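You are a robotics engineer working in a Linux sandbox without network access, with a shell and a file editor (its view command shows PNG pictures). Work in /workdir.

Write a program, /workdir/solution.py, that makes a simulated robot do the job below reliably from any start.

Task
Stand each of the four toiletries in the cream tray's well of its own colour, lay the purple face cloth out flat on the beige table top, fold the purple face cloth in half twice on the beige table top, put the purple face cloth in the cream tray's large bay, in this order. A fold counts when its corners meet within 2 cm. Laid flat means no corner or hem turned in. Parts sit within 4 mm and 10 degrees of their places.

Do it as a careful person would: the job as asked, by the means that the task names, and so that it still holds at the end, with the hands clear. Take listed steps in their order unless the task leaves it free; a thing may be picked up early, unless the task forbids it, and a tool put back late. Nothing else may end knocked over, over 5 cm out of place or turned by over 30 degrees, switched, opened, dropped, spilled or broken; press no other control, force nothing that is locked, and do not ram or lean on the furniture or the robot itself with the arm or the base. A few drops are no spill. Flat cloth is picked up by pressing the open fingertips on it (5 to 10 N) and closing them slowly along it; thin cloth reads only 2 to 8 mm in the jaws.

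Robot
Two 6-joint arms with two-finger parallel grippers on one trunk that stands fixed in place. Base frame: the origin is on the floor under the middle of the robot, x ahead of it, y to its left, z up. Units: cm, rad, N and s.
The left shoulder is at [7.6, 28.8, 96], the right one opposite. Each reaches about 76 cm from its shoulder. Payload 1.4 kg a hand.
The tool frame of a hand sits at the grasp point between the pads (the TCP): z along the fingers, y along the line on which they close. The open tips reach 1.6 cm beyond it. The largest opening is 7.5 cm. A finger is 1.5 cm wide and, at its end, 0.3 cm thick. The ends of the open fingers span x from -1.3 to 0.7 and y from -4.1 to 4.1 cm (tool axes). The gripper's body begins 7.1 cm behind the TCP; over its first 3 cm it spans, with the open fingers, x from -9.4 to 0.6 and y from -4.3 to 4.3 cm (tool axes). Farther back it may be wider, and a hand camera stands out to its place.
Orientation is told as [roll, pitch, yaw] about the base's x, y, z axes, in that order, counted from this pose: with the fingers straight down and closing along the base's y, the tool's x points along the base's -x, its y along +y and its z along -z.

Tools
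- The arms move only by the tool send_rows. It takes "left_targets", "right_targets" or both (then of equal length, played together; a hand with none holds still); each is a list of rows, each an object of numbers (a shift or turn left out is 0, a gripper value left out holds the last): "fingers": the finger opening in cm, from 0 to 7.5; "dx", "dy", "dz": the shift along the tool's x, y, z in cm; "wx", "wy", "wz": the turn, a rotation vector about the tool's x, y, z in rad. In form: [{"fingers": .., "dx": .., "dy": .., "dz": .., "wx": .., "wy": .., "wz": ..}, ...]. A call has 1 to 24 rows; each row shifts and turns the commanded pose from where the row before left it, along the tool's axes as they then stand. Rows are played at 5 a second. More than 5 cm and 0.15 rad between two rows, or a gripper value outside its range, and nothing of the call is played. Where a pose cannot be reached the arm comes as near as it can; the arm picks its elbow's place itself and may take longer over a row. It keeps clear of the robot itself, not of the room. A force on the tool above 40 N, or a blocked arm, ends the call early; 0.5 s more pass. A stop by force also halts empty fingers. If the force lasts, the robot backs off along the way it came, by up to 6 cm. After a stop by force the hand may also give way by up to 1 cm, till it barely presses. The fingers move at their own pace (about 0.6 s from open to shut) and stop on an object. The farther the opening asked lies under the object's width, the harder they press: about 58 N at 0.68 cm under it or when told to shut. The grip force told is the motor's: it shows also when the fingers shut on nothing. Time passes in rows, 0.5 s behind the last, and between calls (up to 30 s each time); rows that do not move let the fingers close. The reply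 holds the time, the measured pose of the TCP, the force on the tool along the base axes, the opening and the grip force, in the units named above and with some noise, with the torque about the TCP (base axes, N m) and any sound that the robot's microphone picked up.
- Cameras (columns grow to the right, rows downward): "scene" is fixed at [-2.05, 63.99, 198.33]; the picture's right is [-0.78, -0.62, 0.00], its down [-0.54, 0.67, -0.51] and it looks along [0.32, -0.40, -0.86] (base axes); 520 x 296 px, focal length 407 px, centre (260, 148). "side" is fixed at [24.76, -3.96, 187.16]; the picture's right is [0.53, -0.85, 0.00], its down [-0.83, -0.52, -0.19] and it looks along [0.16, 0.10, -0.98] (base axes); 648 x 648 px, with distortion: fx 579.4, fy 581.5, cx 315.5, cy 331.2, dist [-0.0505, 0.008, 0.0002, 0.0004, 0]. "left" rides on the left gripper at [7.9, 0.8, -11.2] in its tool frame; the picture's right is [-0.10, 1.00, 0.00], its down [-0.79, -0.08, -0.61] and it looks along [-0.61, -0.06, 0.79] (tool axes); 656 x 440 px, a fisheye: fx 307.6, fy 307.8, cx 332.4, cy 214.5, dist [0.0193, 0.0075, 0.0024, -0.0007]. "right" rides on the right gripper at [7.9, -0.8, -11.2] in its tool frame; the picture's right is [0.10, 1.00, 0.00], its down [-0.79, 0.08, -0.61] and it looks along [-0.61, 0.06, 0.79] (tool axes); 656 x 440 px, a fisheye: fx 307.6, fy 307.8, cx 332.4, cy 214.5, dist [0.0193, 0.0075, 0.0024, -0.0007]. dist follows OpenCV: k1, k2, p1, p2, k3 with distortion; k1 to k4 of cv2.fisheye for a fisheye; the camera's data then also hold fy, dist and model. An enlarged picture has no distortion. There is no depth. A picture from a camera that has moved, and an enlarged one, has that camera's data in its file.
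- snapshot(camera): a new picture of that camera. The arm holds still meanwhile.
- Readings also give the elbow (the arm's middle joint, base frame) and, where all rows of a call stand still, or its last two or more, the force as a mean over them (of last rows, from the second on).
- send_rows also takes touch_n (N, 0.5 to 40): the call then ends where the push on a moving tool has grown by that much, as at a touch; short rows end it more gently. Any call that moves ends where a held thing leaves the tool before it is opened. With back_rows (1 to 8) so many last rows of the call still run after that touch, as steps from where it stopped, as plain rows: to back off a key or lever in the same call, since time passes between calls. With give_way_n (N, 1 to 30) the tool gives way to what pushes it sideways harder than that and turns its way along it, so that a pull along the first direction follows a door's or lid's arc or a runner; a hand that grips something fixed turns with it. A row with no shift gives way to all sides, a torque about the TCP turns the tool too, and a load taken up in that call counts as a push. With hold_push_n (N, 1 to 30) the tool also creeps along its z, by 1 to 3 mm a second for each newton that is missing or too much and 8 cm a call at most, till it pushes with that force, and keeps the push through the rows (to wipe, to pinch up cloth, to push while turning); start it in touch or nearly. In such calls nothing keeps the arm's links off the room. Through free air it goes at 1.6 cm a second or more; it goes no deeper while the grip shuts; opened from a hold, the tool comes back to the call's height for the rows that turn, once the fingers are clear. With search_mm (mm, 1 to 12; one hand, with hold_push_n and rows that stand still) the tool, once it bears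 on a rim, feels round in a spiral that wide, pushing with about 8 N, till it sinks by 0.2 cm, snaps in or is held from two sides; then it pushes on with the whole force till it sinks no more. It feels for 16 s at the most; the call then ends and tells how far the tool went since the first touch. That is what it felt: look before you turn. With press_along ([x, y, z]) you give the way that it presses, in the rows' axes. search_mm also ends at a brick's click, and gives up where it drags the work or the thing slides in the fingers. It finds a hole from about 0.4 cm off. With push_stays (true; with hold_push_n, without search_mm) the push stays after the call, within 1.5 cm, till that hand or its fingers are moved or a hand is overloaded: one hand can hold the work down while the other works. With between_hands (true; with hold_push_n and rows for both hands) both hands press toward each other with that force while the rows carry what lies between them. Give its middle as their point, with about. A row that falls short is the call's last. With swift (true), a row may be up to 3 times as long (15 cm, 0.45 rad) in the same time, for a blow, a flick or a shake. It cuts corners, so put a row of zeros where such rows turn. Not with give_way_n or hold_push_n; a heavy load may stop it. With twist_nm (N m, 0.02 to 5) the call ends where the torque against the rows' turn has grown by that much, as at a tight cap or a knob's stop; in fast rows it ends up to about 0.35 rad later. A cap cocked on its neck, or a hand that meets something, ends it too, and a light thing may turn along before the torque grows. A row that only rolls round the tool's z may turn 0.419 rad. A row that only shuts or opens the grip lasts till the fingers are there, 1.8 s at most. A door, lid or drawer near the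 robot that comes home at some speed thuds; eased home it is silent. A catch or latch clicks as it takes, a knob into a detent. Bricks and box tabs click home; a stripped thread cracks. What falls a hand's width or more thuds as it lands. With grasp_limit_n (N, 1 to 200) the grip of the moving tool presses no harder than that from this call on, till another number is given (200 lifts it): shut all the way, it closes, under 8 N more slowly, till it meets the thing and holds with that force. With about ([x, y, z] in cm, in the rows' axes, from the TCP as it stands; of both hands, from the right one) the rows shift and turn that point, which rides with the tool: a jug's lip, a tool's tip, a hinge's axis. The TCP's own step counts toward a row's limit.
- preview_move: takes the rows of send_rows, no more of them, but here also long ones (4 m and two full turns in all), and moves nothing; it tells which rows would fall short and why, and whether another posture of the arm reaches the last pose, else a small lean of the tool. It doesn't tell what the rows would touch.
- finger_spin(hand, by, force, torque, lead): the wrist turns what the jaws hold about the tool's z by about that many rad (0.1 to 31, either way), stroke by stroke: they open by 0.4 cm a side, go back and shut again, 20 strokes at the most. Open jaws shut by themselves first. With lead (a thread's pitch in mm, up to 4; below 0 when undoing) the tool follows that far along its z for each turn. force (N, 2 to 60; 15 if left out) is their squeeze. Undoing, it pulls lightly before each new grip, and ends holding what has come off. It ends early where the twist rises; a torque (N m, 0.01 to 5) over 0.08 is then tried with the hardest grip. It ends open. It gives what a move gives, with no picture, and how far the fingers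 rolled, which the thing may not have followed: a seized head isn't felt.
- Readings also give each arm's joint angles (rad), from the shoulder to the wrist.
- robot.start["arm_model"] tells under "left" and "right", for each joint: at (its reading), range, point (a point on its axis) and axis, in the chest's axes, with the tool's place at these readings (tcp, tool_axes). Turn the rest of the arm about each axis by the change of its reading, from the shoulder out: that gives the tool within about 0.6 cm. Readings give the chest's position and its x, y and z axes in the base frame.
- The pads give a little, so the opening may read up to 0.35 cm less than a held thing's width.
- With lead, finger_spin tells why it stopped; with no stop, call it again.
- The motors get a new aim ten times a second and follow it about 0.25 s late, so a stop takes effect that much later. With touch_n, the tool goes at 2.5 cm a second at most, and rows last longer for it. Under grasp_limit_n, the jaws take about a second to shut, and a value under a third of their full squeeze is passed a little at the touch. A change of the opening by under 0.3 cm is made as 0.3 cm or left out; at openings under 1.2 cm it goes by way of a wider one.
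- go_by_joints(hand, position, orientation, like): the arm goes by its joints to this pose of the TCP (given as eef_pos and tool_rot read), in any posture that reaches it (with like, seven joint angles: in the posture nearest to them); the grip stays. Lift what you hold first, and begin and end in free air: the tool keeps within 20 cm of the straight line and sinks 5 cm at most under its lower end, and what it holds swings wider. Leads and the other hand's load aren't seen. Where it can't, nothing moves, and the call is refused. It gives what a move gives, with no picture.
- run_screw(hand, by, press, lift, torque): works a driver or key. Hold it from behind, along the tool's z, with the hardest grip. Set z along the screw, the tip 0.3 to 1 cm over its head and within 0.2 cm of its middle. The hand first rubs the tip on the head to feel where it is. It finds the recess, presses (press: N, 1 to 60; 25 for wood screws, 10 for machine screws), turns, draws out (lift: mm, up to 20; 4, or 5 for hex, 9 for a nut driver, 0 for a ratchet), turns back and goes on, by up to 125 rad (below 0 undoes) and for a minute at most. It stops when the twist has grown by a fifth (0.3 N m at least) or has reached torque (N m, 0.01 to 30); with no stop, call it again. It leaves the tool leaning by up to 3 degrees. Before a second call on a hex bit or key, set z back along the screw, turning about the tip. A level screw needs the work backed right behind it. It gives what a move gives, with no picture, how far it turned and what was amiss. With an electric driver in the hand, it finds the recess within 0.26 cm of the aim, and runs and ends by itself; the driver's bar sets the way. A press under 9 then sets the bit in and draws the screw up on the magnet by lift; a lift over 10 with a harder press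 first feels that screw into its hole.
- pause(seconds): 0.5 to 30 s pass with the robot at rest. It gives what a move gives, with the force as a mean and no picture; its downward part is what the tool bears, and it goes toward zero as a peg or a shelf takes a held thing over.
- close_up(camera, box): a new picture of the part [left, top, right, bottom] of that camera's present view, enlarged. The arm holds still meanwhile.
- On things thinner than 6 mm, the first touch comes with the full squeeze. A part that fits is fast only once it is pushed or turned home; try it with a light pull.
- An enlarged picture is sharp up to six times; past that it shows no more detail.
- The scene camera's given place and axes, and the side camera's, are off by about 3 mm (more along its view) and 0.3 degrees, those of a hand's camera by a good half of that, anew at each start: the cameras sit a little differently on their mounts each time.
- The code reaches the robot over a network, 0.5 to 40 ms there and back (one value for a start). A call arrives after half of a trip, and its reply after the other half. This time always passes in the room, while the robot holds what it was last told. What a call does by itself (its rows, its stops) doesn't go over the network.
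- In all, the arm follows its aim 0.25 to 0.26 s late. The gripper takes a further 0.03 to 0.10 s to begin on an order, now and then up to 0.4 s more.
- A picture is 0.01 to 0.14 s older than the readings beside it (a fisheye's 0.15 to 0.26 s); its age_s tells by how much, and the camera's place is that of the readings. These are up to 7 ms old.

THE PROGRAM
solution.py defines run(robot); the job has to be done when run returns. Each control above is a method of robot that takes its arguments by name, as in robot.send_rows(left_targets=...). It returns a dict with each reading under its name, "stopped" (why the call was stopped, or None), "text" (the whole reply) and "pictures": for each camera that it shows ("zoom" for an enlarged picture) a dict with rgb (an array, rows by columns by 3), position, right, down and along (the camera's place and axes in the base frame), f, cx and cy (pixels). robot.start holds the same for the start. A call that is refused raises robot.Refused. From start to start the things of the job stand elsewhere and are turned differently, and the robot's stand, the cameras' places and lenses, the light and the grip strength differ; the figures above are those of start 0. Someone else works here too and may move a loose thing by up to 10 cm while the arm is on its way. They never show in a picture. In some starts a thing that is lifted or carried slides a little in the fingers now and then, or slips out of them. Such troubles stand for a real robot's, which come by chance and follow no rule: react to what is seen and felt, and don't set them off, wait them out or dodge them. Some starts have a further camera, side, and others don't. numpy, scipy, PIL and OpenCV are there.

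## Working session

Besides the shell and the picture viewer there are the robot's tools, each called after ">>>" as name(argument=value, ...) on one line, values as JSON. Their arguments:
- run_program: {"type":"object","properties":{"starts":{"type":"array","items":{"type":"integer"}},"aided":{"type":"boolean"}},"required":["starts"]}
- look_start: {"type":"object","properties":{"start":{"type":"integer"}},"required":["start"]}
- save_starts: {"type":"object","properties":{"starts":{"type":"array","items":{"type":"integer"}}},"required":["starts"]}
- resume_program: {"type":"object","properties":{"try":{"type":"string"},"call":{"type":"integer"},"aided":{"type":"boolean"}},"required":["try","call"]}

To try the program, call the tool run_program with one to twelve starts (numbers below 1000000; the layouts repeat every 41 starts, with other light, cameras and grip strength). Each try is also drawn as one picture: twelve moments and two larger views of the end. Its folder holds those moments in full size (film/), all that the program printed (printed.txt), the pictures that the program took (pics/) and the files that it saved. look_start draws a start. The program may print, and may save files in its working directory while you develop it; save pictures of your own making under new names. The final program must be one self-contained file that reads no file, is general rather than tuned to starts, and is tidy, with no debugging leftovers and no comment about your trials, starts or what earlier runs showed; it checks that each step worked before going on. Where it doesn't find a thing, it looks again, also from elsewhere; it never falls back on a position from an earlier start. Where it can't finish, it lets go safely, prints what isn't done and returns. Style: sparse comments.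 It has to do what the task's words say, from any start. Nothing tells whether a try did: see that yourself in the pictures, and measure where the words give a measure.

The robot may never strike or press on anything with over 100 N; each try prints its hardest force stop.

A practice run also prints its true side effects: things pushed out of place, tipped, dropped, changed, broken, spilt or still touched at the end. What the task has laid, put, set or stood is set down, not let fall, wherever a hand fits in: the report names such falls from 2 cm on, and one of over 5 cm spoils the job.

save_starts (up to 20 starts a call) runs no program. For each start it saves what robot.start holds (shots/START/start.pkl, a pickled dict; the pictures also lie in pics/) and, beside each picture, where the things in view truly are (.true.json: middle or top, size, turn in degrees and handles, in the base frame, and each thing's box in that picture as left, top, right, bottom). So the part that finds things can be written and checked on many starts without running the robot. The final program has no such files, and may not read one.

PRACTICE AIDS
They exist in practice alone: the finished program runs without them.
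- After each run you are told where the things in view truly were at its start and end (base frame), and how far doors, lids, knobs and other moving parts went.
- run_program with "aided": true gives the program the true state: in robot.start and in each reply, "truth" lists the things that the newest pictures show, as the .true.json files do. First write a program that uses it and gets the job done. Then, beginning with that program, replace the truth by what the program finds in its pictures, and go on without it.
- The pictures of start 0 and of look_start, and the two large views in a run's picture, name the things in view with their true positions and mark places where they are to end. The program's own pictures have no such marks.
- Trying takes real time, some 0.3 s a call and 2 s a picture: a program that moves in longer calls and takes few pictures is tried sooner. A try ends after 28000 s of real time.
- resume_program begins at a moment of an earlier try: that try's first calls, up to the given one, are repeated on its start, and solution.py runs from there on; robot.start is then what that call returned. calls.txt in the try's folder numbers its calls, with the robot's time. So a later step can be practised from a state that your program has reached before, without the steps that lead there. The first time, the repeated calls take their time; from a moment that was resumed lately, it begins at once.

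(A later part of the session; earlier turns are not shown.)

```bash
cd /workdir && sed -n 68,92p src/c_world.py; cat src/d_find.py src/e_arm.py src/f_bot.py
```

```text
        arm = [0.008, 0.008, 0.008, 0.04, 0.035, 0.05] + [0.003] * 3 + [0.18] * 3
        self.cov = np.diag(np.square(arm + arm + [12, 25, 0.002] + [1.0] * 6))
        self.x = np.zeros(self.SIZE)
        self.x[24:26] = 60, 25
        self.known, self.filled = set(), set()
        self.loose = {}
        self.cells = np.stack(np.mgrid[20:100, -60:110], -1) + 0.5
        self.free, self.taken = np.zeros((2,) + self.cells.shape[:2])
        self.leaflet = None

    def pose(self, name, x=None):
        return (self.x if x is None else x)[self.SLOT[name]:][:3].copy()

    def offsets(self, name):
        return self.x[self.SLOT[name]:][:6]

    def put(self, name, pose, doubt=(1.0, 1.0, 0.05)):
        k = slice(self.SLOT[name], self.SLOT[name] + 3)
        self.x[k], self.cov[k], self.cov[:, k] = pose, 0, 0
        self.cov[k, k] = np.diag(np.square(doubt))
        self.known.add(name)

    def seat(self, colour):
        return lifted(placed(self.pose('kit'), well(colour)), FLOOR_Z)



CAP_SHARE = 0.85
CAP_HEIGHT = 1.45
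FLANK, BASE, SHOULDER, CAP = range(4)
PARTS = np.repeat([FLANK, BASE, SHOULDER, CAP], [24, 14, 14, 24])


def outline(colour, foot, axis, eye):
    """The edges of a toiletry as seen from `eye`, in the order of PARTS: points, tangents and outward directions."""
    r, h, _ = TOILETRIES[colour]
    height, body = (eye - foot) @ axis, h - CAP_HEIGHT
    front = eye - foot - axis * height
    graze = math.acos(min(r / norm(front), 0.9))
    front, side = unit(front), np.cross(axis, unit(front))

    def ring(angles):
        return np.cos(angles)[:, None] * front + np.sin(angles)[:, None] * side

    flanks, arc = ring(np.repeat([-graze, graze], 12)), ring(np.linspace(-0.85, 0.85, 14) * graze)
    base = arc if height > 0 else ring(np.pi + np.linspace(-0.85, 0.85, 14) * (np.pi - graze))
    cap = ring(np.linspace(0, 2 * np.pi, 24, endpoint=False))
    points = foot + np.r_[flanks * r + np.tile(np.linspace(0.3, body - 0.3, 12), 2)[:, None] * axis, base * r + 0.08 * axis,
                          arc * r * (CAP_SHARE if height > body else 1) + body * axis, cap * r * CAP_SHARE + h * axis]
    tangents = np.r_[np.tile(axis, (24, 1)), np.cross(axis, np.r_[base, arc, cap])]
    outward = np.r_[flanks, base - axis, axis - np.sign(height - body) * arc, cap]
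    return points, tangents, outward


def purity(view, colour):
    return strength(view, 'purple' if colour == 'pink' else colour) * 180 / (view.value + 20)


def fit_toiletry(view, colour, foot, axis, doubt, tilt=1e-4, parts=(FLANK, BASE, SHOULDER, CAP), reaches=(10, 5, 2.5)):
    """Refines a toiletry's foot and axis on its edges. Also gives the share of each part's edges that were found."""
    images, top = (purity(view, colour), view.rgb[..., 2].copy()), PARTS == CAP
    information = np.diag(1 / np.square([*doubt, tilt, tilt]))
    x, basis, start = np.zeros(5), across(axis), (foot, axis)
    for reach in reaches:
        points, _, outward = outline(colour, foot, axis, view.origin)
        uv, ok = np.zeros((len(points), 2)), np.zeros(len(points), bool)
        for image, part in zip(images, (~top, top)):
            uv[part], ok[part] = view.edges(image, points[part], outward[part], reach, 4)
        clear = (view.at(view.gripper, points) < 0.1) & np.isin(PARTS, parts)
        ok &= clear & (sample(view.gripper, uv) < 0.1)
        d, pixels = view.rays(uv), view.focal[0] / view.zoom(points)
        for _ in range(4):
            points, tangents, _ = outline(colour, foot, axis, view.origin)
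            normal = unit(np.cross(points - view.origin, tangents))
            r = (normal * d).sum(1) * pixels
            push = -normal * (pixels / norm(points - view.origin))[:, None]
            J = np.c_[push, (push @ basis.T) * ((points - foot) @ axis)[:, None]]
            weight = ok / (1 + (4 * r / reach) ** 2)
            x = x - np.linalg.solve(J.T @ (J * weight[:, None]) + information, J.T @ (r * weight) + information @ x)
            foot, axis = start[0] + x[:3], unit(start[1] + x[3:] @ basis)
    view.dbg = uv, ok, r * np.sign((normal * outward).sum(1))
    return foot, axis, np.bincount(PARTS, ok & (np.abs(r) < 1.3)) / np.maximum(np.bincount(PARTS, clear), 9)


def likeness(view, colour, paint, feet, axes):
    """How well the colours of the view suit a toiletry at each of these poses."""
    r, h, _ = TOILETRIES[colour]
    top, white = h - CAP_HEIGHT, (view.saturation < 0.3) & (view.value > 60) & (view.coolness > -0.05)
    feet, axes = feet[:, None], axes[:, None]
    front = unit(np.cross(axes, np.cross(view.origin - feet, axes)))

    def seen(image, ahead, aside, up):
        ahead, aside, up = (np.array(a, float)[:, None] for a in np.broadcast_arrays(ahead, aside, up))
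        return np.nan_to_num(view.at(image, feet + front * ahead + np.cross(axes, front) * aside + axes * up)).mean(1)

    a = np.tile([-1.0, -0.5, 0, 0.5, 1.0], 3)
    body = seen(paint, r * np.cos(a), r * np.sin(a), np.repeat([0.4, top - 1.0, top - 0.3], 5))
    spill = seen(paint, [0, 0, 0, 0, r + 0.3, 0.8 * r, 0], np.array([-1, 1, -1, 1, 0, 0, 0]) * (r + 0.7), [1, 1, top, top, -0.6, h - 0.4, h])
    cap = seen(white, *(circle(8) * 0.55 * r).T, h)
    return np.where(body > 0.2, body + 0.4 * cap - spill, 0)


def find_toiletry(view, colour, world, near=None, radius=45.0, lying=False):
    """Foot and axis of an upright (or else a lying) toiletry in this view, or None."""
    r, h, _ = TOILETRIES[colour]
    paint = blur(view.colour(colour), 1.0)
    if 'kit' in world.known and colour not in world.filled:
        ring = world.seat(colour)[:2] + circle(12) * (r + 1.2)
        paint[view.covered(np.r_[lifted(ring, FLOOR_Z), lifted(ring, RING_Z)])] = 0
    centre = view.origin[:2] if near is None else near[:2]
    grid = (centre + np.stack(np.mgrid[-radius:radius:0.4, -radius:radius:0.4], -1)).reshape(-1, 2)
    grid = grid[(world.on_table(grid) > 0.5) & (norm(grid - view.origin[:2]) < 45)]
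    grid = grid[world.from_leaflet(grid) > 0]
    if not len(grid):
        return None
    shoulder = h - CAP_HEIGHT - 0.5
    probes = lifted(grid, TABLE_Z + r) if lying else lifted(grid + r * unit(view.origin[:2] - grid), FLOOR_Z + shoulder)
    keep = np.nan_to_num(view.at(grown(paint > 0.3, 3 if lying else 8), probes)) > 0
    if not keep.any():
        return None
    if lying:
        probes, axes = probes[keep][::keep.sum() // 800 + 1], lifted(circle(36), 0)
        feet, axes = (probes[:, None] - shoulder * axes).reshape(-1, 3), np.tile(axes, (len(probes), 1))
    else:
        feet = lifted(grid[keep][::keep.sum() // 20000 + 1], FLOOR_Z)
        axes = np.tile(UP, (len(feet), 1))
    score, fits = likeness(view, colour, paint, feet, axes), []
    for _ in range(8 if lying else 3):
        k = score.argmax()
        if score[k] < 0.55:
            break
        start = lifted(feet[k], world.ground(feet[k]) + r * lying)
        foot, axis, shares = fit_toiletry(view, colour, start, axes[k], (1.0, 1.0, 0.2), 0.08 if lying else 0.005)
        view.dbg2 = score[k], *shares
        if shares[:CAP].sum() > 0.9 and shares.sum() > 1.5:
            fits.append((shares.sum() + shares[FLANK] + score[k], foot, axis))
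        score[(norm(feet - feet[k]) < 2) & (axes @ axes[k] > 0.9)] = 0
    if not fits:
        return None
    _, foot, axis = max(fits, key=lambda f: f[0])
    return (foot, axis) if lying else (foot + (axis - UP) * (h - 3), UP)


def is_seated(view, colour, world):
    """Whether the toiletry is seen standing on the floor of its well."""
    seat = world.seat(colour)
    fits = [fit_toiletry(view, colour, seat + up * UP, UP, (0.3, 0.3, 0.3), 0.01, (FLANK, SHOULDER, CAP)) for up in (0, RING_Z - FLOOR_Z)]
    foot, _, shares = max(fits, key=lambda f: f[2].sum() + f[2][SHOULDER])
    trace('seated', None, colour, foot - seat, shares)
    return shares.sum() > 0.9 and norm((foot - seat)[:2]) < 1.0 and foot[2] < seat[2] + 0.9


def hand_shape(opening):
    """Balls (x, y, z, radius) that cover the hand, in tool axes."""
    balls = [(x, side * (opening / 2 + 0.08 * back), 1.6 - back, 0.3) for back in (0.3, 1.6, 3.1, 4.6, 6.1, 7.6)
             for x in np.linspace(0.4, -0.9 - 0.5 * back, 2 + int(back / 2.5)) for side in (-1, 1)]
    balls += [(x, y, -8.1, 1.0) for x in np.linspace(-8.4, -0.4, 5) for y in np.linspace(-3.6, 3.6, 5)]
    balls += [(x, y, -11.5, 2.2) for x in (-7.4, -4.4, -1.4) for y in (-4, 0, 4)]
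    return np.array(balls + [(-4.1, 0, -15, 4.5), (-4.1, 0, -21, 5), (3.5, 0, -13, 2), (7.9, 0, -11.2, 2.8)])


class Arm:
    """One arm's readings, and where its hand truly is once the joint offsets are allowed for."""
    GIVE = np.array([0, 0.24, 0.17, 0.45, 1.2, 0]) / 1000

    def __init__(self, name, start, world):
        self.name, self.world = name, world
        self.kin = Kinematics(start['arm_model'][name], np.array(start['chest position']))
        self.slack, self.tint, self.held, self.aim = np.zeros(6), None, None, None
        # The offsets tilt the hand but leave its grasp point true at a pose in the middle of the reach.
        self.middle = self.kin.inverse(lifted(self.kin.base + [33, 0], 90), DOWN)[0]
        p, _, points, axes = self.kin.forward(self.middle)
        self.zeroing, self.middle_sag = np.cross(axes, p - points).T, self.sag(self.middle)
        self.read(start)

    def read(self, reply):
        n = self.name
        self.read_p = np.array(reply[n + '_eef_pos'], float)
        self.read_R = Rotation.from_euler('xyz', reply[n + '_tool_rot']).as_matrix() @ DOWN
        self.read_q = np.array(reply[n + '_joint angles'])[Kinematics.JOINTS]
        self.opening = reply[n + '_opening']
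        self.force = np.array(reply.get(n + '_mean force', reply[n + '_contact_force']))

    def sag(self, q):
        """How far the hand's weight bends each joint."""
        p, R, points, axes = self.kin.forward(q)
        return self.GIVE * (np.cross(UP, p + R @ [-2, 0, -13] - points) * axes).sum(1)

    def error(self, q, offsets, slack):
        """The shift and turn from the pose that is read at these joint angles to the true one."""
        true = q + offsets + slack + self.sag(q) - self.middle_sag
        p, R, _, _ = self.kin.forward(np.array([q, true, self.middle, self.middle + offsets]))
        return p[1] - p[0] - (p[3] - p[2]), R[1] @ R[0].T

    def corrected(self, offsets, slack):
        shift, rotation = self.error(self.read_q, offsets, slack)
        return self.read_p + shift, rotation @ self.read_R

    @property
    def pose(self):
        return self.corrected(self.world.offsets(self.name), self.slack)

    @property
    def tip(self):
        p, R = self.pose
        return p + R @ TIP

    def joints(self):
        return self.kin.refine(*self.pose, self.read_q, 3)[0]

    def heading(self, p):
        return bearing(np.asarray(p)[..., :2] - self.kin.base)

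    def as_read(self, p, R):
        """What the readings will be when the hand truly has this pose."""
        offsets = self.world.offsets(self.name)
        q, margin = self.kin.inverse(p, R)
        shift, rotation = self.error(q - offsets if margin > -0.5 else self.read_q, offsets, self.slack)
        return p - shift, rotation.T @ R

    def load(self):
        colour, foot, axis = self.held
        p, R = self.pose
        return colour, p + R @ foot, R @ axis

    def hold(self, colour, foot, axis):
        p, R = self.pose
        self.held = colour, R.T @ (foot - p), R.T @ axis

    def holds(self):
        """Whether the fingers still have the toiletry, if only by its cap."""
        return self.opening > 2 * TOILETRIES[self.held[0]][0] * CAP_SHARE - 0.5

    def balls(self, q, opening):
        p, R, joints, _ = self.kin.forward(q)
        shape = hand_shape(opening)
        forearm = joints[..., 3:4, :] + (joints[..., 2:3, :] - joints[..., 3:4, :]) * np.linspace(0, 1, 5)[:, None]
        centres = np.concatenate([p[..., None, :] + shape[:, :3] @ flipped(R), forearm], -2)
        return centres, np.r_[shape[:, 3], [4.5] * 5]

    def solve(self, p, R, elbow):
        """Joint angles for these poses, and which of them are within easy reach."""
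        q, margin = self.kin.inverse(p, R)
        read = q - self.world.offsets(self.name)
        free = np.minimum(read - self.kin.range[:, 0], self.kin.range[:, 1] - read).min(-1)
        return q, (np.minimum(margin, free) > 0.04) & (q[..., 2] > elbow)

    def gaps(self, q, opening, ignore=(), flying=False):
        """The clearance of hand and forearm. When `flying`, the fingertips and the load must keep off the table too."""
        centres, radii = self.balls(q, opening)
        gaps = self.world.clearance(centres, ignore) - radii
        gaps = np.where((radii > 0.5) | flying, np.minimum(gaps, centres[..., 2] - radii - TABLE_Z), gaps).min(-1)
        stand = np.maximum(centres[..., 0] - PLATE[0], centres[..., 2] - PLATE[2]) - radii
        gaps = np.where(stand.min(-1) > 1.2, gaps, np.minimum(gaps, -1))
        if flying and self.held:
            p, R = self.kin.forward(q)[:2]
            hull = p[..., None, :] + cylinder(*self.held, 0) @ flipped(R)
            gaps = np.minimum(gaps, np.minimum(self.world.clearance(hull, ignore), hull[..., 2] - TABLE_Z - 1).min(-1))
        return gaps

    def room(self, p, R, opening, ignore=(), elbow=0.8, flying=False):
        """The clearance at these poses; far below zero where they are out of easy reach."""
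        q, good = self.solve(p, R, elbow)
        room = np.full(good.shape, -99.0)
        if good.any():
            room[good] = self.gaps(q[good], opening, ignore, flying)
        return room

    def column(self, q, levels):
        """Joint angles that raise the hand from `q` to each level, drawn in and leaned out only as the reach demands."""
        p, R = self.kin.forward(q)[:2]
        pull, lean = (a.ravel() for a in np.meshgrid([0, 0.7, 1.5, 2.5, 4, 6, 8, 11, 14, 18], rad([0, 6, 14, 25])))
        out = lifted(toward(self.heading(p)), 0)
        raised, good = self.solve(lifted(p - pull[:, None] * out, 0) + levels[:, None, None] * UP,
                                  turn(lean[:, None] * np.cross(out, UP)) @ R, 0.7)
        best = np.where(good, pull + 25 * lean, np.inf).argmin(1)
        column = [q]
        for k, level in enumerate(levels):
            column.append(raised[k, best[k]] if level > p[2] + 0.3 and good[k].any() else column[-1])
        return np.array(column[1:])

    def route(self, p, R, opening, step):
        """Poses that lead to the goal as low as there is room for; None if every way is blocked."""
        goal, margin = self.kin.inverse(p, R)
        if margin < -0.05:
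            return None
        levels = min(self.pose[0][2], p[2]) + np.array([0, 1.2, 2.5, 4, 5.5, 7.5, 9.5, 12, 14.5, 17, 20, 23])
        ends = [self.column(q, np.minimum(levels, 103)) for q in (self.joints(), goal)]
        tucked = [np.tile(self.kin.inverse(lifted(self.kin.base + 15 * toward(a), 99), tool(a))[0], (len(levels), 1))
                  for a in (self.heading(self.pose[0]), self.heading(p))]
        for stops in (ends, ends[:1] + tucked + ends[1:]):
            grid = np.concatenate([np.linspace(a, b, 2 + int(np.abs(b - a).max() / 0.035))[:-1] for a, b in zip(stops, stops[1:])] + [ends[1][None]])
            places, axes = self.kin.forward(grid)[:2]
            way = cheapest_way(places, self.gaps(grid, opening, flying=True), 0.04 if self.held else 0.004)
            if way:
                return thinned([(places[node], axes[node]) for node in way[:-1]] + [(p, R)], step)
        return None


def cheapest_way(places, gaps, dread):
    """Nodes (stage, level) through a grid of hand places, from the foot of its first column to the foot of its last."""
    risk = np.maximum(2.6 - gaps, 0) ** 2 + dread * (places[..., 2] - TABLE_Z) + 1e6 * (gaps < 0.25)
    climb = [0.25 * (places[i, :, 2] - places[i, 0, 2]) + np.cumsum(np.maximum(min(gaps[i, 0], 0.5) - 0.3 - gaps[i], 0)) * fear
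             for i, fear in ((0, 100), (-1, 1e6))]
    total, came = climb[0] + np.minimum(risk[0], 30), []
    levels = np.arange(len(total))
    for stage in risk[1:]:
        options = total + np.where(np.abs(levels[:, None] - levels) > 1, np.inf, 0.15 * np.abs(levels[:, None] - levels))
        came.append(options.argmin(1))
        total = options.min(1) + stage
    total += climb[1]
    if total.min() > 1e5:
        return None
    way = [total.argmin()]
    for before in came[::-1]:
        way.insert(0, before[way[0]])
    return [(0, k) for k in range(way[0])] + list(enumerate(way)) + [(len(came), k) for k in range(way[-1] - 1, -1, -1)]


def rows_between(a, b, step):
    return max(norm(b[0] - a[0]) / step, norm(rotvec(a[1].T @ b[1])) / 0.14)


def thinned(poses, step):
    """Leaves out the poses that one straight row passes anyway."""
    kept = poses[:1]
    for pose, following in zip(poses[1:], poses[2:]):
        stray = norm(np.cross(pose[0] - kept[-1][0], unit(following[0] - kept[-1][0])))
        if rows_between(kept[-1], following, step) > 0.97 or stray > 0.4:
            kept.append(pose)
    return kept[1:] + poses[-1:]


class Trouble(Exception):
    """A step did not work; the caller looks again and has another try."""


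class Hopeless(Exception):
    """Further tries would not help."""


class Bot:
    """Moves the hands to true poses and takes corrected pictures."""

    def __init__(self, robot):
        self.robot, self.world = robot, World()
        self.left, self.right = self.arms = [Arm(n, robot.start, self.world) for n in ('left', 'right')]
        self.stopped, self.forced = None, False

    def other(self, arm):
        return self.right if arm is self.left else self.left

    def send(self, rows, **options):
        try:
            reply = self.robot.send_rows(**{arm.name + '_targets': r for arm, r in rows.items()}, **options)
        except self.robot.Refused as refusal:
            raise Trouble(f'refused: {refusal}')
        for arm in self.arms:
            arm.read(reply)
        self.stopped = reply['stopped'] or next((str(v) for k, v in reply.items() if 'out of reach' in k), None)
        self.forced = bool(reply['stopped']) and 'held thing' not in self.stopped
        trace('send', self, rows, reply)
        return self.stopped is None

    def play(self, paths, step=4.0, fingers=None, rest=0, press=False, **options):
        """Runs the hands together through lists of poses. With `press` the next move starts from this one's aim."""
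        aims = {arm: [arm.aim or (arm.read_p, arm.read_R)] + [arm.as_read(*pose) for pose in path] for arm, path in paths.items()}
        rows = {arm: [] for arm in aims}
        for i in range(max(map(len, aims.values())) - 1):
            legs = {arm: (a[min(i, len(a) - 1)], a[min(i + 1, len(a) - 1)]) for arm, a in aims.items()}
            need = max(rows_between(a, b, step) for a, b in legs.values())
            for arm, (a, b) in legs.items():
                p, R = blend(a, b, np.linspace(0, 1, math.ceil(need) + 1)) if need > 0.003 else ([], [])
                for k in range(len(p) - 1):
                    values = np.r_[R[k].T @ (p[k + 1] - p[k]), rotvec(R[k].T @ R[k + 1])]
                    rows[arm].append(dict(zip(('dx', 'dy', 'dz', 'wx', 'wy', 'wz'), values.tolist())))
        for arm, r in rows.items():
            r += [{} for _ in range(max(rest, not r))]
            if fingers is not None:
                r[0]['fingers'] = float(fingers)
            arm.aim = None
        for i in range(0, len(r), 24):
            if not self.send({arm: r[i:i + 24] for arm, r in rows.items()}, **options):
                return False
        for arm in aims:
            arm.aim = aims[arm][-1] if press else None
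        return True

    def move(self, arm, p, R=None, **options):
        return self.play({arm: [(np.asarray(p, float), arm.pose[1] if R is None else R)]}, **options)

    def rise(self, heights, **options):
        """Raises hands to these heights, {arm: z}."""
        paths = {}
        for arm, z in heights.items():
            levels = np.linspace(arm.pose[0][2], z, 2 + int(max(z - arm.pose[0][2], 0) / 2.4))[1:]
            paths[arm] = list(zip(*arm.kin.forward(arm.column(arm.joints(), levels))[:2]))
        return self.play(paths, **options)

    def grip(self, arms, opening, rest=1):
        self.send({arm: [{'fingers': float(opening)}] + [{} for _ in range(rest)] for arm in arms})

    def go(self, goals, fingers=None, rest=1):
        """Takes hands to poses in free air along planned ways; one after the other if they hinder each other."""
        def astray(arm):
            return norm(arm.pose[0] - goals[arm][0]) > 2.0 or norm(rotvec(arm.pose[1].T @ goals[arm][1])) > 0.15

        cramped = fingers is not None and any(arm.gaps(arm.joints(), fingers) < 1 and fingers > arm.opening + 0.3 for arm in goals)
        for attempt, arms in enumerate([list(goals)] + [[arm] for arm in goals] * 2):
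            if attempt and not astray(arms[0]):
                continue
            step = 3.0 if any(arm.held for arm in arms) else 4.6
            paths = {arm: arm.route(*goals[arm], max(arm.opening, 0 if cramped else fingers or 0), step) for arm in arms}
            for arm, path in paths.items():
                arm.slack = np.zeros(6)
                if path is None:
                    raise Trouble(f'no free way for the {arm.name} hand')
            self.play(paths, step, None if cramped else fingers, rest)
            if self.forced or any(arm.held and not arm.holds() for arm in arms):
                raise Trouble(f'stopped on the way: {self.stopped}')
        if any(astray(arm) for arm in goals):
            raise Trouble(f'a hand falls short: {self.stopped}')
        if cramped:
            self.grip(goals, fingers, 2)

    def settle(self, arm, p, R, within=0.1):
        """Repeats a short move till the soft joints have got there."""
        for _ in range(4):
            self.move(arm, p, R, step=2.5, rest=1)
            if norm(arm.pose[0] - p) < within or self.stopped:
                break

    def park(self, *arms):
        goals = {}
        for arm in arms:
            heading = 1.0 * np.sign(arm.kin.base[1])
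            p = lifted(arm.kin.base + 19 * toward(heading), 99.0)
            if norm(arm.pose[0] - p) > 3:
                goals[arm] = p, tool(heading)
        if goals:
            self.go(goals, rest=0)

    def make_way(self, arm, *places):
        other = self.other(arm)
        if any(np.sign(other.kin.base[1]) * (other.pose[0][1] - p[1]) < 32 for p in places):
            self.park(other)

    def look(self, arm):
        view = View(self.robot.snapshot(camera=arm.name)['pictures'][arm.name], arm.tint)
        arm.tint = view.tint
        other = self.other(arm)
        view.hidden |= view.behind(*other.balls(other.joints(), other.opening))
        self.world.digest(arm, view)
        trace('look', self, arm, view)
        return view

    def lookout(self, arm, target, turned=0.0, ahead=14.0, height=98.0):
        """A free pose whose camera has `target` in plain view, about `ahead` cm in front of it."""
        heading = arm.heading(target)
        yaw, lean, away, z = (a.ravel() for a in np.meshgrid(heading + turned + rad([0, -20, 20, -45, 45, -70, 70]), rad([0, 15, 30]),
                                                             [ahead, ahead + 6, ahead + 13, ahead + 21], [height, height - 4]))
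        R = tool(yaw, lean)
        p = lifted(target[:2] - toward(yaw) * (away + 20 * lean)[:, None], z) - (R @ CAMERA) * [1, 1, 0]
        cost = np.abs(yaw - heading - turned) + lean + (away - ahead) / 10 + (height - z) / 10
        cost[arm.room(p, R, 7.5, flying=True) < 2] = np.inf
        if not np.isfinite(cost.min()):
            raise Trouble(f'no place to look from for the {arm.name} hand')
        return p[cost.argmin()], R[cost.argmin()]

    def watch(self, targets, turned=0.0, ahead=14.0):
        """Views of places on the table, {arm: xy}."""
        goals = {arm: self.lookout(arm, np.asarray(xy, float), turned, ahead) for arm, xy in targets.items()}
        if len(goals) == 2 and norm(goals[self.left][0] - goals[self.right][0]) < 30:
            return [view for arm in goals for view in self.watch({arm: targets[arm]}, turned, ahead)]
        if len(goals) == 1:
            self.make_way(*goals.keys(), *(g[0] for g in goals.values()))
        self.go(goals, None if any(arm.held for arm in goals) else 7.5, rest=2)
        return [self.look(arm) for arm in goals]

    def scan(self, first=(), turned=0.0):
        """Views of the places `first`, then of all the table, one after another."""
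        right_edge = self.world.pose('table')[1] - TABLE_SIZE[1] / 2
        columns = right_edge + np.array([14, 36, 58, 80, 100])
        for x, y in [xy[:2] for xy in first] + [(38, y) for y in columns] + [(60, y) for y in columns[::-1]]:
            try:
                yield from self.watch({self.left if y > 3 else self.right: [x, y]}, turned)
            except Trouble:
                continue
```

```bash
cd /workdir && cat src/g_toiletries.py src/h_outline.py
```

```text
def grip_length(colour):
    return max(TOILETRIES[colour][1] - 3.0, 3.7)


def upright(axis):
    return axis[2] > 0.8


class Toiletries:
    """Finds the four toiletries and stands them in their wells."""

    def __init__(self, bot):
        self.bot, self.world = bot, bot.world
        self.cloth = np.zeros((0, 2))
        self.lost_at, self.failures = {}, collections.Counter()

    def missing(self):
        held = {arm.held[0] for arm in self.bot.arms if arm.held}
        return set(TOILETRIES) - set(self.world.toiletries()) - held

    def note(self, view, lying=False):
        world = self.world
        for colour in sorted(self.missing() | {c for c, (_, axis) in world.loose.items() if upright(axis)}):
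            found = find_toiletry(view, colour, world)
            if found is None and lying and colour not in world.loose:
                found = find_toiletry(view, colour, world, lying=True)
            if found is not None:
                world.loose[colour] = found
        v, u = np.nonzero(grown(view.colour('purple'), -4)[::4, ::4])
        xy = view.on_plane(np.c_[u, v] * 4.0, TABLE_Z + 1)
        self.cloth = np.r_[self.cloth, xy[(world.on_table(xy) > 0) & (norm(xy - view.origin[:2]) < 45)][::5]]

    def survey(self):
        bot, world, left, right = self.bot, self.world, self.bot.left, self.bot.right
        bot.move(right, right.pose[0] + [-5, 0, 1])
        bot.play({left: [(np.array([26, 26, 98.0]), tool(0.0)), (np.array([21, 45, 98.0]), tool(0.0))],
                  right: [(np.array([19, -33, 98.0]), tool(0.0)), (np.array([20, -22, 98.0]), tool(0.4))]}, rest=2)
        for arm in bot.arms:
            self.note(bot.look(arm))
        for turned, ahead in ((0.0, 13), (-0.8, 14), (0.8, 16)):
            targets = {arm: world.pose(name)[:2] if name in world.known else before_it
                       for arm, name, before_it in ((left, 'kit', [42, 45]), (right, 'red', [34, -12]))}
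            for view in bot.watch(targets, turned, ahead):
                self.note(view)

    def hunt(self):
        """Looks over the table from place after place till everything is found."""
        for turned in (0.0, 0.7, -0.7):
            views = self.bot.scan([self.lost_at[c] for c in sorted(self.missing()) if c in self.lost_at], turned)
            while self.missing() or 'kit' not in self.world.known:
                view = next(views, None)
                if view is None:
                    break
                self.note(view, lying=True)
        if self.missing() or 'kit' not in self.world.known:
            raise Hopeless('not found: ' + (', '.join(f'the {c} toiletry' for c in sorted(self.missing())) or 'the cream tray'))

    def stances(self, arm, colour, goal, leans, feet, spare):
        """For each way of holding the toiletry (the fingers' angle to its axis, its foot in tool axes)
        the cost and the best pose of the hand when the toiletry is at `goal`."""
        foot, axis = goal
        if upright(axis):
            frame, spins = turn(arm.heading(foot) * UP), rad(np.arange(-135, 136, 15))
        else:
            frame, spins = turn(bearing(axis) * UP) @ turn([0, math.acos(axis[2]), 0]), np.array([0, np.pi])
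        R = frame @ tool(*np.meshgrid(spins, leans))
        p, opening = foot - apply(R, feet[:, None]), min(2 * TOILETRIES[colour][0] + spare, 7.5)
        gap = arm.room(p, R, opening, [colour], 0.95)
        for up, elbow in ((3, 0.88), (7, 0.72)):
            if (gap > 0.15).any():
                gap[gap > 0.15] = np.minimum(gap[gap > 0.15], arm.room(p[gap > 0.15] + up * UP, R[gap > 0.15], opening, [colour], elbow))
        slant = np.arccos(np.clip(-R[..., 2, 2], -1, 1))
        cost = 1.5 / (np.clip(gap, 0.15, 2.0) + 0.3) + 0.3 * np.abs(wrap(facing(R) - arm.heading(foot)))
        cost = np.where((gap > 0.15) & (slant < 1.0), cost + 0.7 * np.abs(slant - 0.2) + 6 * np.maximum(slant - 0.55, 0), np.inf)
        best = np.arange(len(leans)), cost.argmin(1)
        return cost[best], p[best], R[best]

    def plans(self, arm, colour, goals):
        """For each goal (cost, the hand's pose at the pick) for carrying the toiletry there."""
        at, r = self.world.loose[colour], TOILETRIES[colour][0]
        if upright(at[1]):
            leans, grip, deep = rad(np.arange(0, 56, 5)), grip_length(colour), 0.0
        else:
            leans, grip, deep = rad(np.r_[-140:-34:5, 35:141:5]), grip_length(colour) - 0.6, max(2.3 - r, 0)
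        feet = np.c_[grip * np.sin(leans), 0 * leans, grip * np.cos(leans) + deep]
        cost, p, R = self.stances(arm, colour, at, leans, feet, 2.4)
        k = np.nonzero(np.isfinite(cost))[0]
        for goal in goals if len(k) else []:
            total = cost[k] + self.stances(arm, colour, goal, leans[k], feet[k], 1.2)[0]
            yield total.min() + 0.7 * self.failures[colour, arm.name], goal, (p[k[total.argmin()]], R[k[total.argmin()]])

    def bare_places(self, colour, near=(34, 6)):
        """Places between the arms with nothing about them, the best first."""
        world = self.world
        xy = np.stack(np.mgrid[29:53:3.0, -18:32:3.0], -1).reshape(-1, 2)
        room = np.minimum(world.clearance(lifted(xy, 75.0), [colour]), world.on_table(xy))
        room = np.minimum(room, box_distance(within(world.pose('kit'), xy), KIT_HALF))
        if len(self.cloth):
            room = np.minimum(room, norm(xy[:, None] - self.cloth).min(1))
        cost, places = np.where(room > 4, norm(xy - near) / 10 - np.minimum(room, 10), np.inf), []
        while len(places) < 4 and np.isfinite(cost.min()):
            places.append(xy[cost.argmin()])
            cost[norm(xy - places[-1]) < 5] = np.inf
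        return places

    def options(self, colour):
        """(cost, goal, grasp, arm): into the well, else to a place that both arms reach, else laid more handily."""
        foot, axis = self.world.loose[colour]
        r, h, _ = TOILETRIES[colour]
        arms = [arm for arm in self.bot.arms if norm(foot[:2] - arm.kin.base) < 72]
        spots = [xy for xy in self.bare_places(colour) if not upright(axis) or norm(xy - foot[:2]) > 7]
        found = []
        for arm in arms:
            if upright(axis):
                found += [(*plan, arm) for plan in self.plans(arm, colour, [(self.world.seat(colour), UP)])]
            if not any(option[0] < 3.5 for option in found):
                found += [(cost + 2.2, *rest, arm) for cost, *rest in self.plans(arm, colour, [(lifted(xy, TABLE_Z), UP) for xy in spots])]
        if not upright(axis) and not any(np.isfinite(option[0]) for option in found):
            for arm, xy in itertools.product(arms, spots[:2]):
                goals = [(lifted(xy - a * h / 2, TABLE_Z + r), lifted(a, 0)) for a in circle(12)]
                found += [(cost + 6 + 3 * goal[1][:2] @ unit(xy - arm.kin.base), goal, grasp, arm) for cost, goal, grasp in self.plans(arm, colour, goals)]
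        return [option for option in found if np.isfinite(option[0])]

    def choose(self):
        options = [(cost + 0.3 * rank, colour, *rest) for rank, colour in enumerate(TOILETRIES) if colour in self.world.loose
                   for cost, *rest in self.options(colour)]
        if not options:
            self.world.loose.clear()
            raise Trouble('no toiletry can be reached')
        return min(options, key=lambda option: option[0])[1:]

    def lose(self, colour, xy):
        self.world.loose.pop(colour, None)
        self.world.filled.discard(colour)
        self.lost_at[colour] = xy[:2]

    def pick(self, arm, colour, grasp):
        bot, world = self.bot, self.world
        (r, h, _), (foot, axis), (p, R) = TOILETRIES[colour], world.loose[colour], grasp
        wide = min(2 * r + 2.4, 7.5)
        bot.go({arm: (lifted(p, foot[2] + (h + 3.5 if upright(axis) else r + 4.5)), R)}, fingers=wide, rest=2)
        seen = find_toiletry(bot.look(arm), colour, world, foot, 14, not upright(axis))
        if seen is None:
            self.lose(colour, foot)
            raise Trouble(f'the {colour} one is not where it was')
        world.loose[colour] = seen
        if norm((seen[0] - foot)[:2]) > 1.5 or seen[1] @ axis < 0.97:
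            raise Trouble(f'the {colour} one has moved')
        swing = turn(np.cross(axis, seen[1]) * UP)
        p, R = seen[0] + swing @ (p - foot), swing @ R
        if not bot.play({arm: [(lifted(p, arm.pose[0][2] - 0.7), R), (p, R)]}, step=2.0, rest=1):
            raise Trouble(f'met something at the {colour} one')
        if norm(arm.pose[0] - p) > 0.2:
            bot.settle(arm, p, R, 0.2)
        bot.grip([arm], 2 * r * CAP_SHARE - 0.9, rest=3)
        if abs(arm.opening - 2 * r + 0.1) > 0.45:
            bot.grip([arm], 7.5 if arm.opening > 2 * r else wide, rest=2)
            self.lose(colour, foot)
            raise Trouble(f'the fingers did not close on the {colour} one')
        arm.hold(colour, seen[0] + ((arm.pose[0] - seen[0] - seen[1] * grip_length(colour)) @ R[:, 1]) * R[:, 1], seen[1])
        del world.loose[colour]

    def measure(self, arm, view):
        """Finds how the toiletry sits in the fingers; it may have slid or swung in them."""
        colour, foot, axis = arm.load()
        if not arm.holds():
            raise Trouble(f'the {colour} one has left the fingers')
        p, R = arm.pose
        fits = []
        for slid, swung in itertools.product((0, 0.7, 1.4, 2.1, -0.7), (0, -0.12, 0.12)):
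            swing = turn(swung * R[:, 1])
            fit = fit_toiletry(view, colour, p + swing @ (foot - p) - slid * UP, swing @ axis, [0.3, 0.3, 0.3], 0.05, (FLANK, BASE, SHOULDER))
            fits.append((fit[2].sum() - 0.15 * norm(fit[0] - foot), *fit))
            if fits[0][3][[BASE, SHOULDER]].min() > 0.7 and fits[0][3][FLANK] > 0.3:
                break
        score, foot, axis, shares = max(fits, key=lambda f: f[0])
        trace('load', self.bot, arm, view, foot, axis, shares)
        if score > 1.0:
            arm.hold(colour, foot, axis)

    @staticmethod
    def has_slid(arm, view):
        colour, foot, axis = arm.load()
        seen, _, shares = fit_toiletry(view, colour, foot, axis, [0.2, 0.2, 0.2], 0.002, (FLANK, SHOULDER))
        trace('slid', None, seen - foot, shares)
        return not arm.holds() or shares[SHOULDER] < 0.3 or norm(seen - foot) > 0.3

    def stance(self, arm, goal):
        """The best axes for the hand that brings its load to `goal`, or None."""
        colour, foot, axis = arm.held
        cost, _, R = self.stances(arm, colour, goal, np.array([math.atan2(-axis[0], -axis[2])]), foot[None], 1.2)
        return R[0] if np.isfinite(cost[0]) else None

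    @staticmethod
    def bringing(arm, foot, axis, R):
        """The tool pose nearest to the axes R at which the load has this foot and axis."""
        now = R @ arm.held[2]
        R = turn(unit(np.cross(now, axis)) * math.acos(min(now @ axis, 1.0))) @ R
        return foot - R @ arm.held[1], R

    def gate(self, arm, colour, R):
        """A pose near the well from which the camera sees its ring clear of the toiletry's foot."""
        r, seat = TOILETRIES[colour][0], self.world.seat(colour)
        sight = unit(R @ (arm.held[1] - CAMERA))
        across_sight = unit(np.cross(np.cross(sight, UP), sight))
        for up in (4.5, 6.5, 9, 12):
            shift = max(0.8 - (2 * r + 0.5) * sight[2] - (up - 1.75) * norm(sight[:2]), 0)
            pose = self.bringing(arm, seat + up * UP + shift * across_sight, UP, R)
            if arm.room(*pose, arm.opening, elbow=0.72, flying=True) > 0.7:
                return pose
        return self.bringing(arm, seat + 5.5 * UP, UP, R)

    def lower(self, arm, foot, axis, R):
        """Sets the load down; tells whether it got all the way."""
        self.bot.move(arm, *self.bringing(arm, foot + 0.5 * UP, axis, R), step=1.0, press=True)
        self.bot.move(arm, *self.bringing(arm, foot - 0.5 * UP, axis, R), step=0.5, rest=1, press=True)
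        return arm.load()[1][2] < foot[2] + 0.7

    def feel_for_well(self, arm, seat):
        down = arm.read_R.T @ -UP
        self.bot.send({arm: [{}] * 3}, hold_push_n=7, search_mm=6, press_along=down.tolist())
        arm.aim = None
        return arm.load()[1][2] < seat[2] + 0.7

    def let_go(self, arm):
        colour, foot, axis = arm.load()
        r, h, _ = TOILETRIES[colour]
        self.bot.move(arm, arm.pose[0] - 0.1 * UP)
        self.bot.grip([arm], 2 * r + 1.2, rest=2)
        arm.held = None
        self.bot.rise({arm: foot[2] + (h + 3.5 if upright(axis) else r + 4.5)}, step=2.5, rest=2)
        return self.bot.look(arm)

    def line_up(self, arm, colour, R):
        """Brings the load just over its ring; False if it has slid in the fingers or the tray has moved."""
        bot, world = self.bot, self.world
        bot.go({arm: self.bringing(arm, world.seat(colour) + 3.6 * UP, UP, R)}, rest=0)
        for _ in range(3):
            goal = lifted(world.seat(colour), RING_Z + 0.7)
            bot.settle(arm, *self.bringing(arm, goal, UP, R), 0.07)
            if self.has_slid(arm, bot.look(arm)) or norm((world.seat(colour) - goal)[:2]) > 1.2:
                return False
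            if norm((arm.load()[1] - world.seat(colour))[:2]) < 0.1:
                break
        return True

    def insert(self, arm):
        bot, world, colour = self.bot, self.world, arm.held[0]
        for attempt in range(5):
            seat = world.seat(colour)
            R = self.stance(arm, (seat, UP))
            if R is None:
                break
            bot.make_way(arm, seat)
            bot.go({arm: self.gate(arm, colour, R)}, rest=2)
            view = bot.look(arm)
            self.measure(arm, view)
            if 'kit' not in view.confirms and attempt % 2 == 0:
                bot.watch({arm: world.pose('kit')[:2]})
                continue
            if norm(world.seat(colour) - seat) > 2 or not (self.line_up(arm, colour, R) or attempt == 4):
                continue
            if self.lower(arm, world.seat(colour), UP, R) or self.feel_for_well(arm, world.seat(colour)):
                world.filled.add(colour)
                if not is_seated(self.let_go(arm), colour, world):
                    self.check_wells([colour])
                return
            bot.rise({arm: arm.pose[0][2] + 2})
        raise Trouble(f'the {colour} one does not go into its well')

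    def set_down(self, arm, goal):
        (foot, axis), colour = goal, arm.held[0]
        R = self.stance(arm, goal)
        if R is None:
            raise Trouble(f'the {colour} one cannot be set down there')
        self.bot.make_way(arm, foot)
        self.bot.go({arm: self.bringing(arm, foot + 3 * UP, axis, R)}, rest=2)
        self.measure(arm, self.bot.look(arm))
        self.lower(arm, foot, axis, R)
        self.world.loose[colour] = goal
        seen = find_toiletry(self.let_go(arm), colour, self.world, foot, 5, not upright(axis))
        self.world.loose[colour] = seen or goal

    def put_aside(self, arm):
        """Sets the load down on a bare place, upright if the hold allows it."""
        colour, _, axis = arm.load()
        r, h, _ = TOILETRIES[colour]
        spots = self.bare_places(colour)
        goals = [(lifted(xy, TABLE_Z), UP) for xy in spots]
        goals += [(lifted(xy - a * h / 2, TABLE_Z + r), lifted(a, 0)) for xy in spots for a in circle(12)]
        goal = next((goal for goal in goals if self.stance(arm, goal) is not None), None)
        if goal is None:
            raise Trouble(f'no place to set the {colour} one down')
        self.set_down(arm, goal)

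    def check_wells(self, colours):
        """Looks at the wells from up to three sides, and takes a toiletry that none shows seated for lost."""
        for turned in (0.0, 0.9, -0.9):
            if colours:
                view, = self.bot.watch({self.bot.left: np.mean([self.world.seat(c)[:2] for c in colours], 0)}, turned, 15)
                colours = [c for c in colours if not is_seated(view, c, self.world)]
        for colour in colours:
            self.lose(colour, self.world.seat(colour))
        return not colours

    def step(self):
        """Does the next thing; True once all four stand in their wells."""
        for arm in self.bot.arms:
            if arm.held and not arm.holds():
                self.lose(arm.held[0], arm.pose[0])
                arm.held = None
            elif arm.held:
                self.put_aside(arm)
        if len(self.world.filled) == len(TOILETRIES):
            return self.check_wells(sorted(TOILETRIES))
        self.hunt()
        colour, goal, grasp, arm = self.choose()
        trace('carry', self.bot, colour, arm.name, goal[0], goal[1], np.degrees(np.arccos(-grasp[1][2, 2])))
        to_well = norm(goal[0] - self.world.seat(colour)) < 1
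        self.failures[colour, arm.name] += 1
        self.bot.make_way(arm, grasp[0], goal[0])
        self.pick(arm, colour, grasp)
        if to_well:
            self.insert(arm)
        else:
            self.set_down(arm, goal)
        self.failures[colour, arm.name] -= 1
        return False


class Corner:
    """A point of the cloth's outline: its place, the ways along its two edges and how far these run straight."""

    def __init__(self, ring, seen, k, step):
        def stretch(sign, start, end):
            return ring[(k + sign * np.arange(round(start / step), round(end / step) + 1)) % len(ring)]

        lines = []
        for sign in (1, -1):
            points = stretch(sign, 0.8, 3.6)
            way = np.linalg.svd(points - points.mean(0))[2][0]
            lines.append((points.mean(0), way * np.sign(way @ (points[-1] - points[0]))))
        (a, u), (b, v) = lines
        self.edges, self.inward = np.array([u, v]), unit(u + v)
        self.angle = math.acos(np.clip(u @ v, -1, 1))
        apex = a + u * np.linalg.lstsq(np.c_[u, -v], b - a, rcond=1e-3)[0][0]
        self.blunt = norm(ring - apex).min()
        self.at = apex if self.blunt < 0.6 else ring[k]
        self.runs = []
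        for sign in (1, -1):
            points = stretch(sign, 0.8, 32) - self.at
            bulge = np.abs(np.tril(left_of(unit(points)) @ points.T)).max(1)
            self.runs.append(norm(points[np.argmax(np.r_[bulge > 0.3 + 0.025 * norm(points), True]) - 1]))
        self.seen = seen[(k + np.arange(-8, 9)) % len(ring)].mean() > 0.7

    @property
    def squareness(self):
        """About 1 for one of the cloth's own corners lying free, less for the end of a fold."""
        right = math.exp(-((self.angle - np.pi / 2) / 0.3) ** 2)
        return right * (0.5 + 0.25 * np.minimum(np.array(self.runs) / 10, 1).sum()) / (1 + (self.blunt / 0.8) ** 2)


class Outline:
    """The cloth's outline on the table top, merged from some views."""
    CELL, STEP = 0.15, 0.2

    def __init__(self, views, centre, half=36.0, z=TABLE_Z + 0.3):
        self.views = views
        self.origin = np.asarray(centre[:2]) - half
        cells = self.origin + self.CELL * np.stack(np.mgrid[:2 * half / self.CELL, :2 * half / self.CELL], -1)
        cloth, bare = np.zeros((2,) + cells.shape[:2], bool)
        for view in views:
            purple = view.colour('purple')
            clear = ~purple & ~view.hidden & (view.table | view.colour('red') | ~view.by_fingers) & (view.value > 30)
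            close = norm(cells - view.origin[:2]) < 1.9 * (view.origin[2] - z)
            found = view.at(blur(np.dstack([purple, clear]), 0.7), lifted(cells, z)) > 0.5
            cloth |= found[..., 0] & close
            bare |= found[..., 1] & close
        parts = blobs(grown(grown(cloth & ~bare, -1), 1), 20 / self.CELL ** 2)
        self.found, self.corners = bool(parts), []
        if not parts:
            return
        self.mask = ndimage.binary_fill_holes(parts[0])
        self.area, self.centre = self.mask.sum() * self.CELL ** 2, cells[self.mask].mean(0)
        pixels = max(cv2.findContours(self.mask.astype(np.uint8), cv2.RETR_EXTERNAL, cv2.CHAIN_APPROX_NONE)[0], key=len)[:, 0, ::-1]
        seen = grown(bare & ~self.mask, 5)[tuple(pixels.T)]
        ring = ndimage.gaussian_filter1d(cells[tuple(pixels.T)], 1.2, axis=0, mode='wrap')
        length = np.r_[0, np.cumsum(norm(np.diff(ring, axis=0)))]
        even = np.arange(0, length[-1], self.STEP)
        self.ring = np.stack([np.interp(even, length, c) for c in ring.T], -1)
        self.seen = np.interp(even, length, seen) > 0.5
        ahead, back = (np.roll(self.ring, k, 0) - self.ring for k in (-10, 10))
        bend = wrap(bearing(ahead) - bearing(-back))
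        bend *= np.sign(bend.sum())
        peaks = np.nonzero((bend == ndimage.maximum_filter1d(bend, 21, mode='wrap')) & (bend > 0.6))[0]
        self.corners = [c for c in (Corner(self.ring, self.seen, k, self.STEP) for k in peaks) if c.seen]

    def nearest(self, xy, within):
        near = [c for c in self.corners if norm(c.at - xy) < within]
        return min(near, key=lambda c: norm(c.at - xy), default=None)

    def box(self):
        """The rectangle that fits best, as its four corners, and how far the outline strays from it near each of them."""
        (x, y), size, angle = cv2.minAreaRect(self.ring.astype(np.float32))
        pose, half = np.array([x, y, rad(angle)]), np.array(size) / 2
        local = within(pose, self.ring)
        side = np.argmin(np.c_[half - local, half + local], 1)
        lines = []
        for k in range(4):
            points = self.ring[side == k] if (side == k).sum() > 5 else self.ring
            vx, vy, px, py = cv2.fitLine(points.astype(np.float32), cv2.DIST_HUBER, 0.2, 0.01, 0.01).ravel()
            lines.append((np.array([-vy, vx]), vx * py - vy * px))
        corners = np.array([np.linalg.lstsq(np.array([a[0], b[0]]), np.array([a[1], b[1]]), rcond=1e-3)[0]
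                            for a, b in zip(lines, lines[1:] + lines[:1])], float)
        return corners, norm(corners[:, None] - self.ring).min(1)


def hem_shift(view, edge, inward):
    """How far inward of `edge` a close view shows the cloth's outline; None if it shows none there."""
    close = Outline([view], edge, 12)
    if not close.found:
        return None
    local = within(np.r_[edge, bearing(inward)], close.ring[close.seen])
    local = local[(np.abs(local[:, 0]) < 3.5) & (np.abs(local[:, 1]) < 4.5)]
    return np.median(local[:, 0]) if len(local) > 8 else None
```

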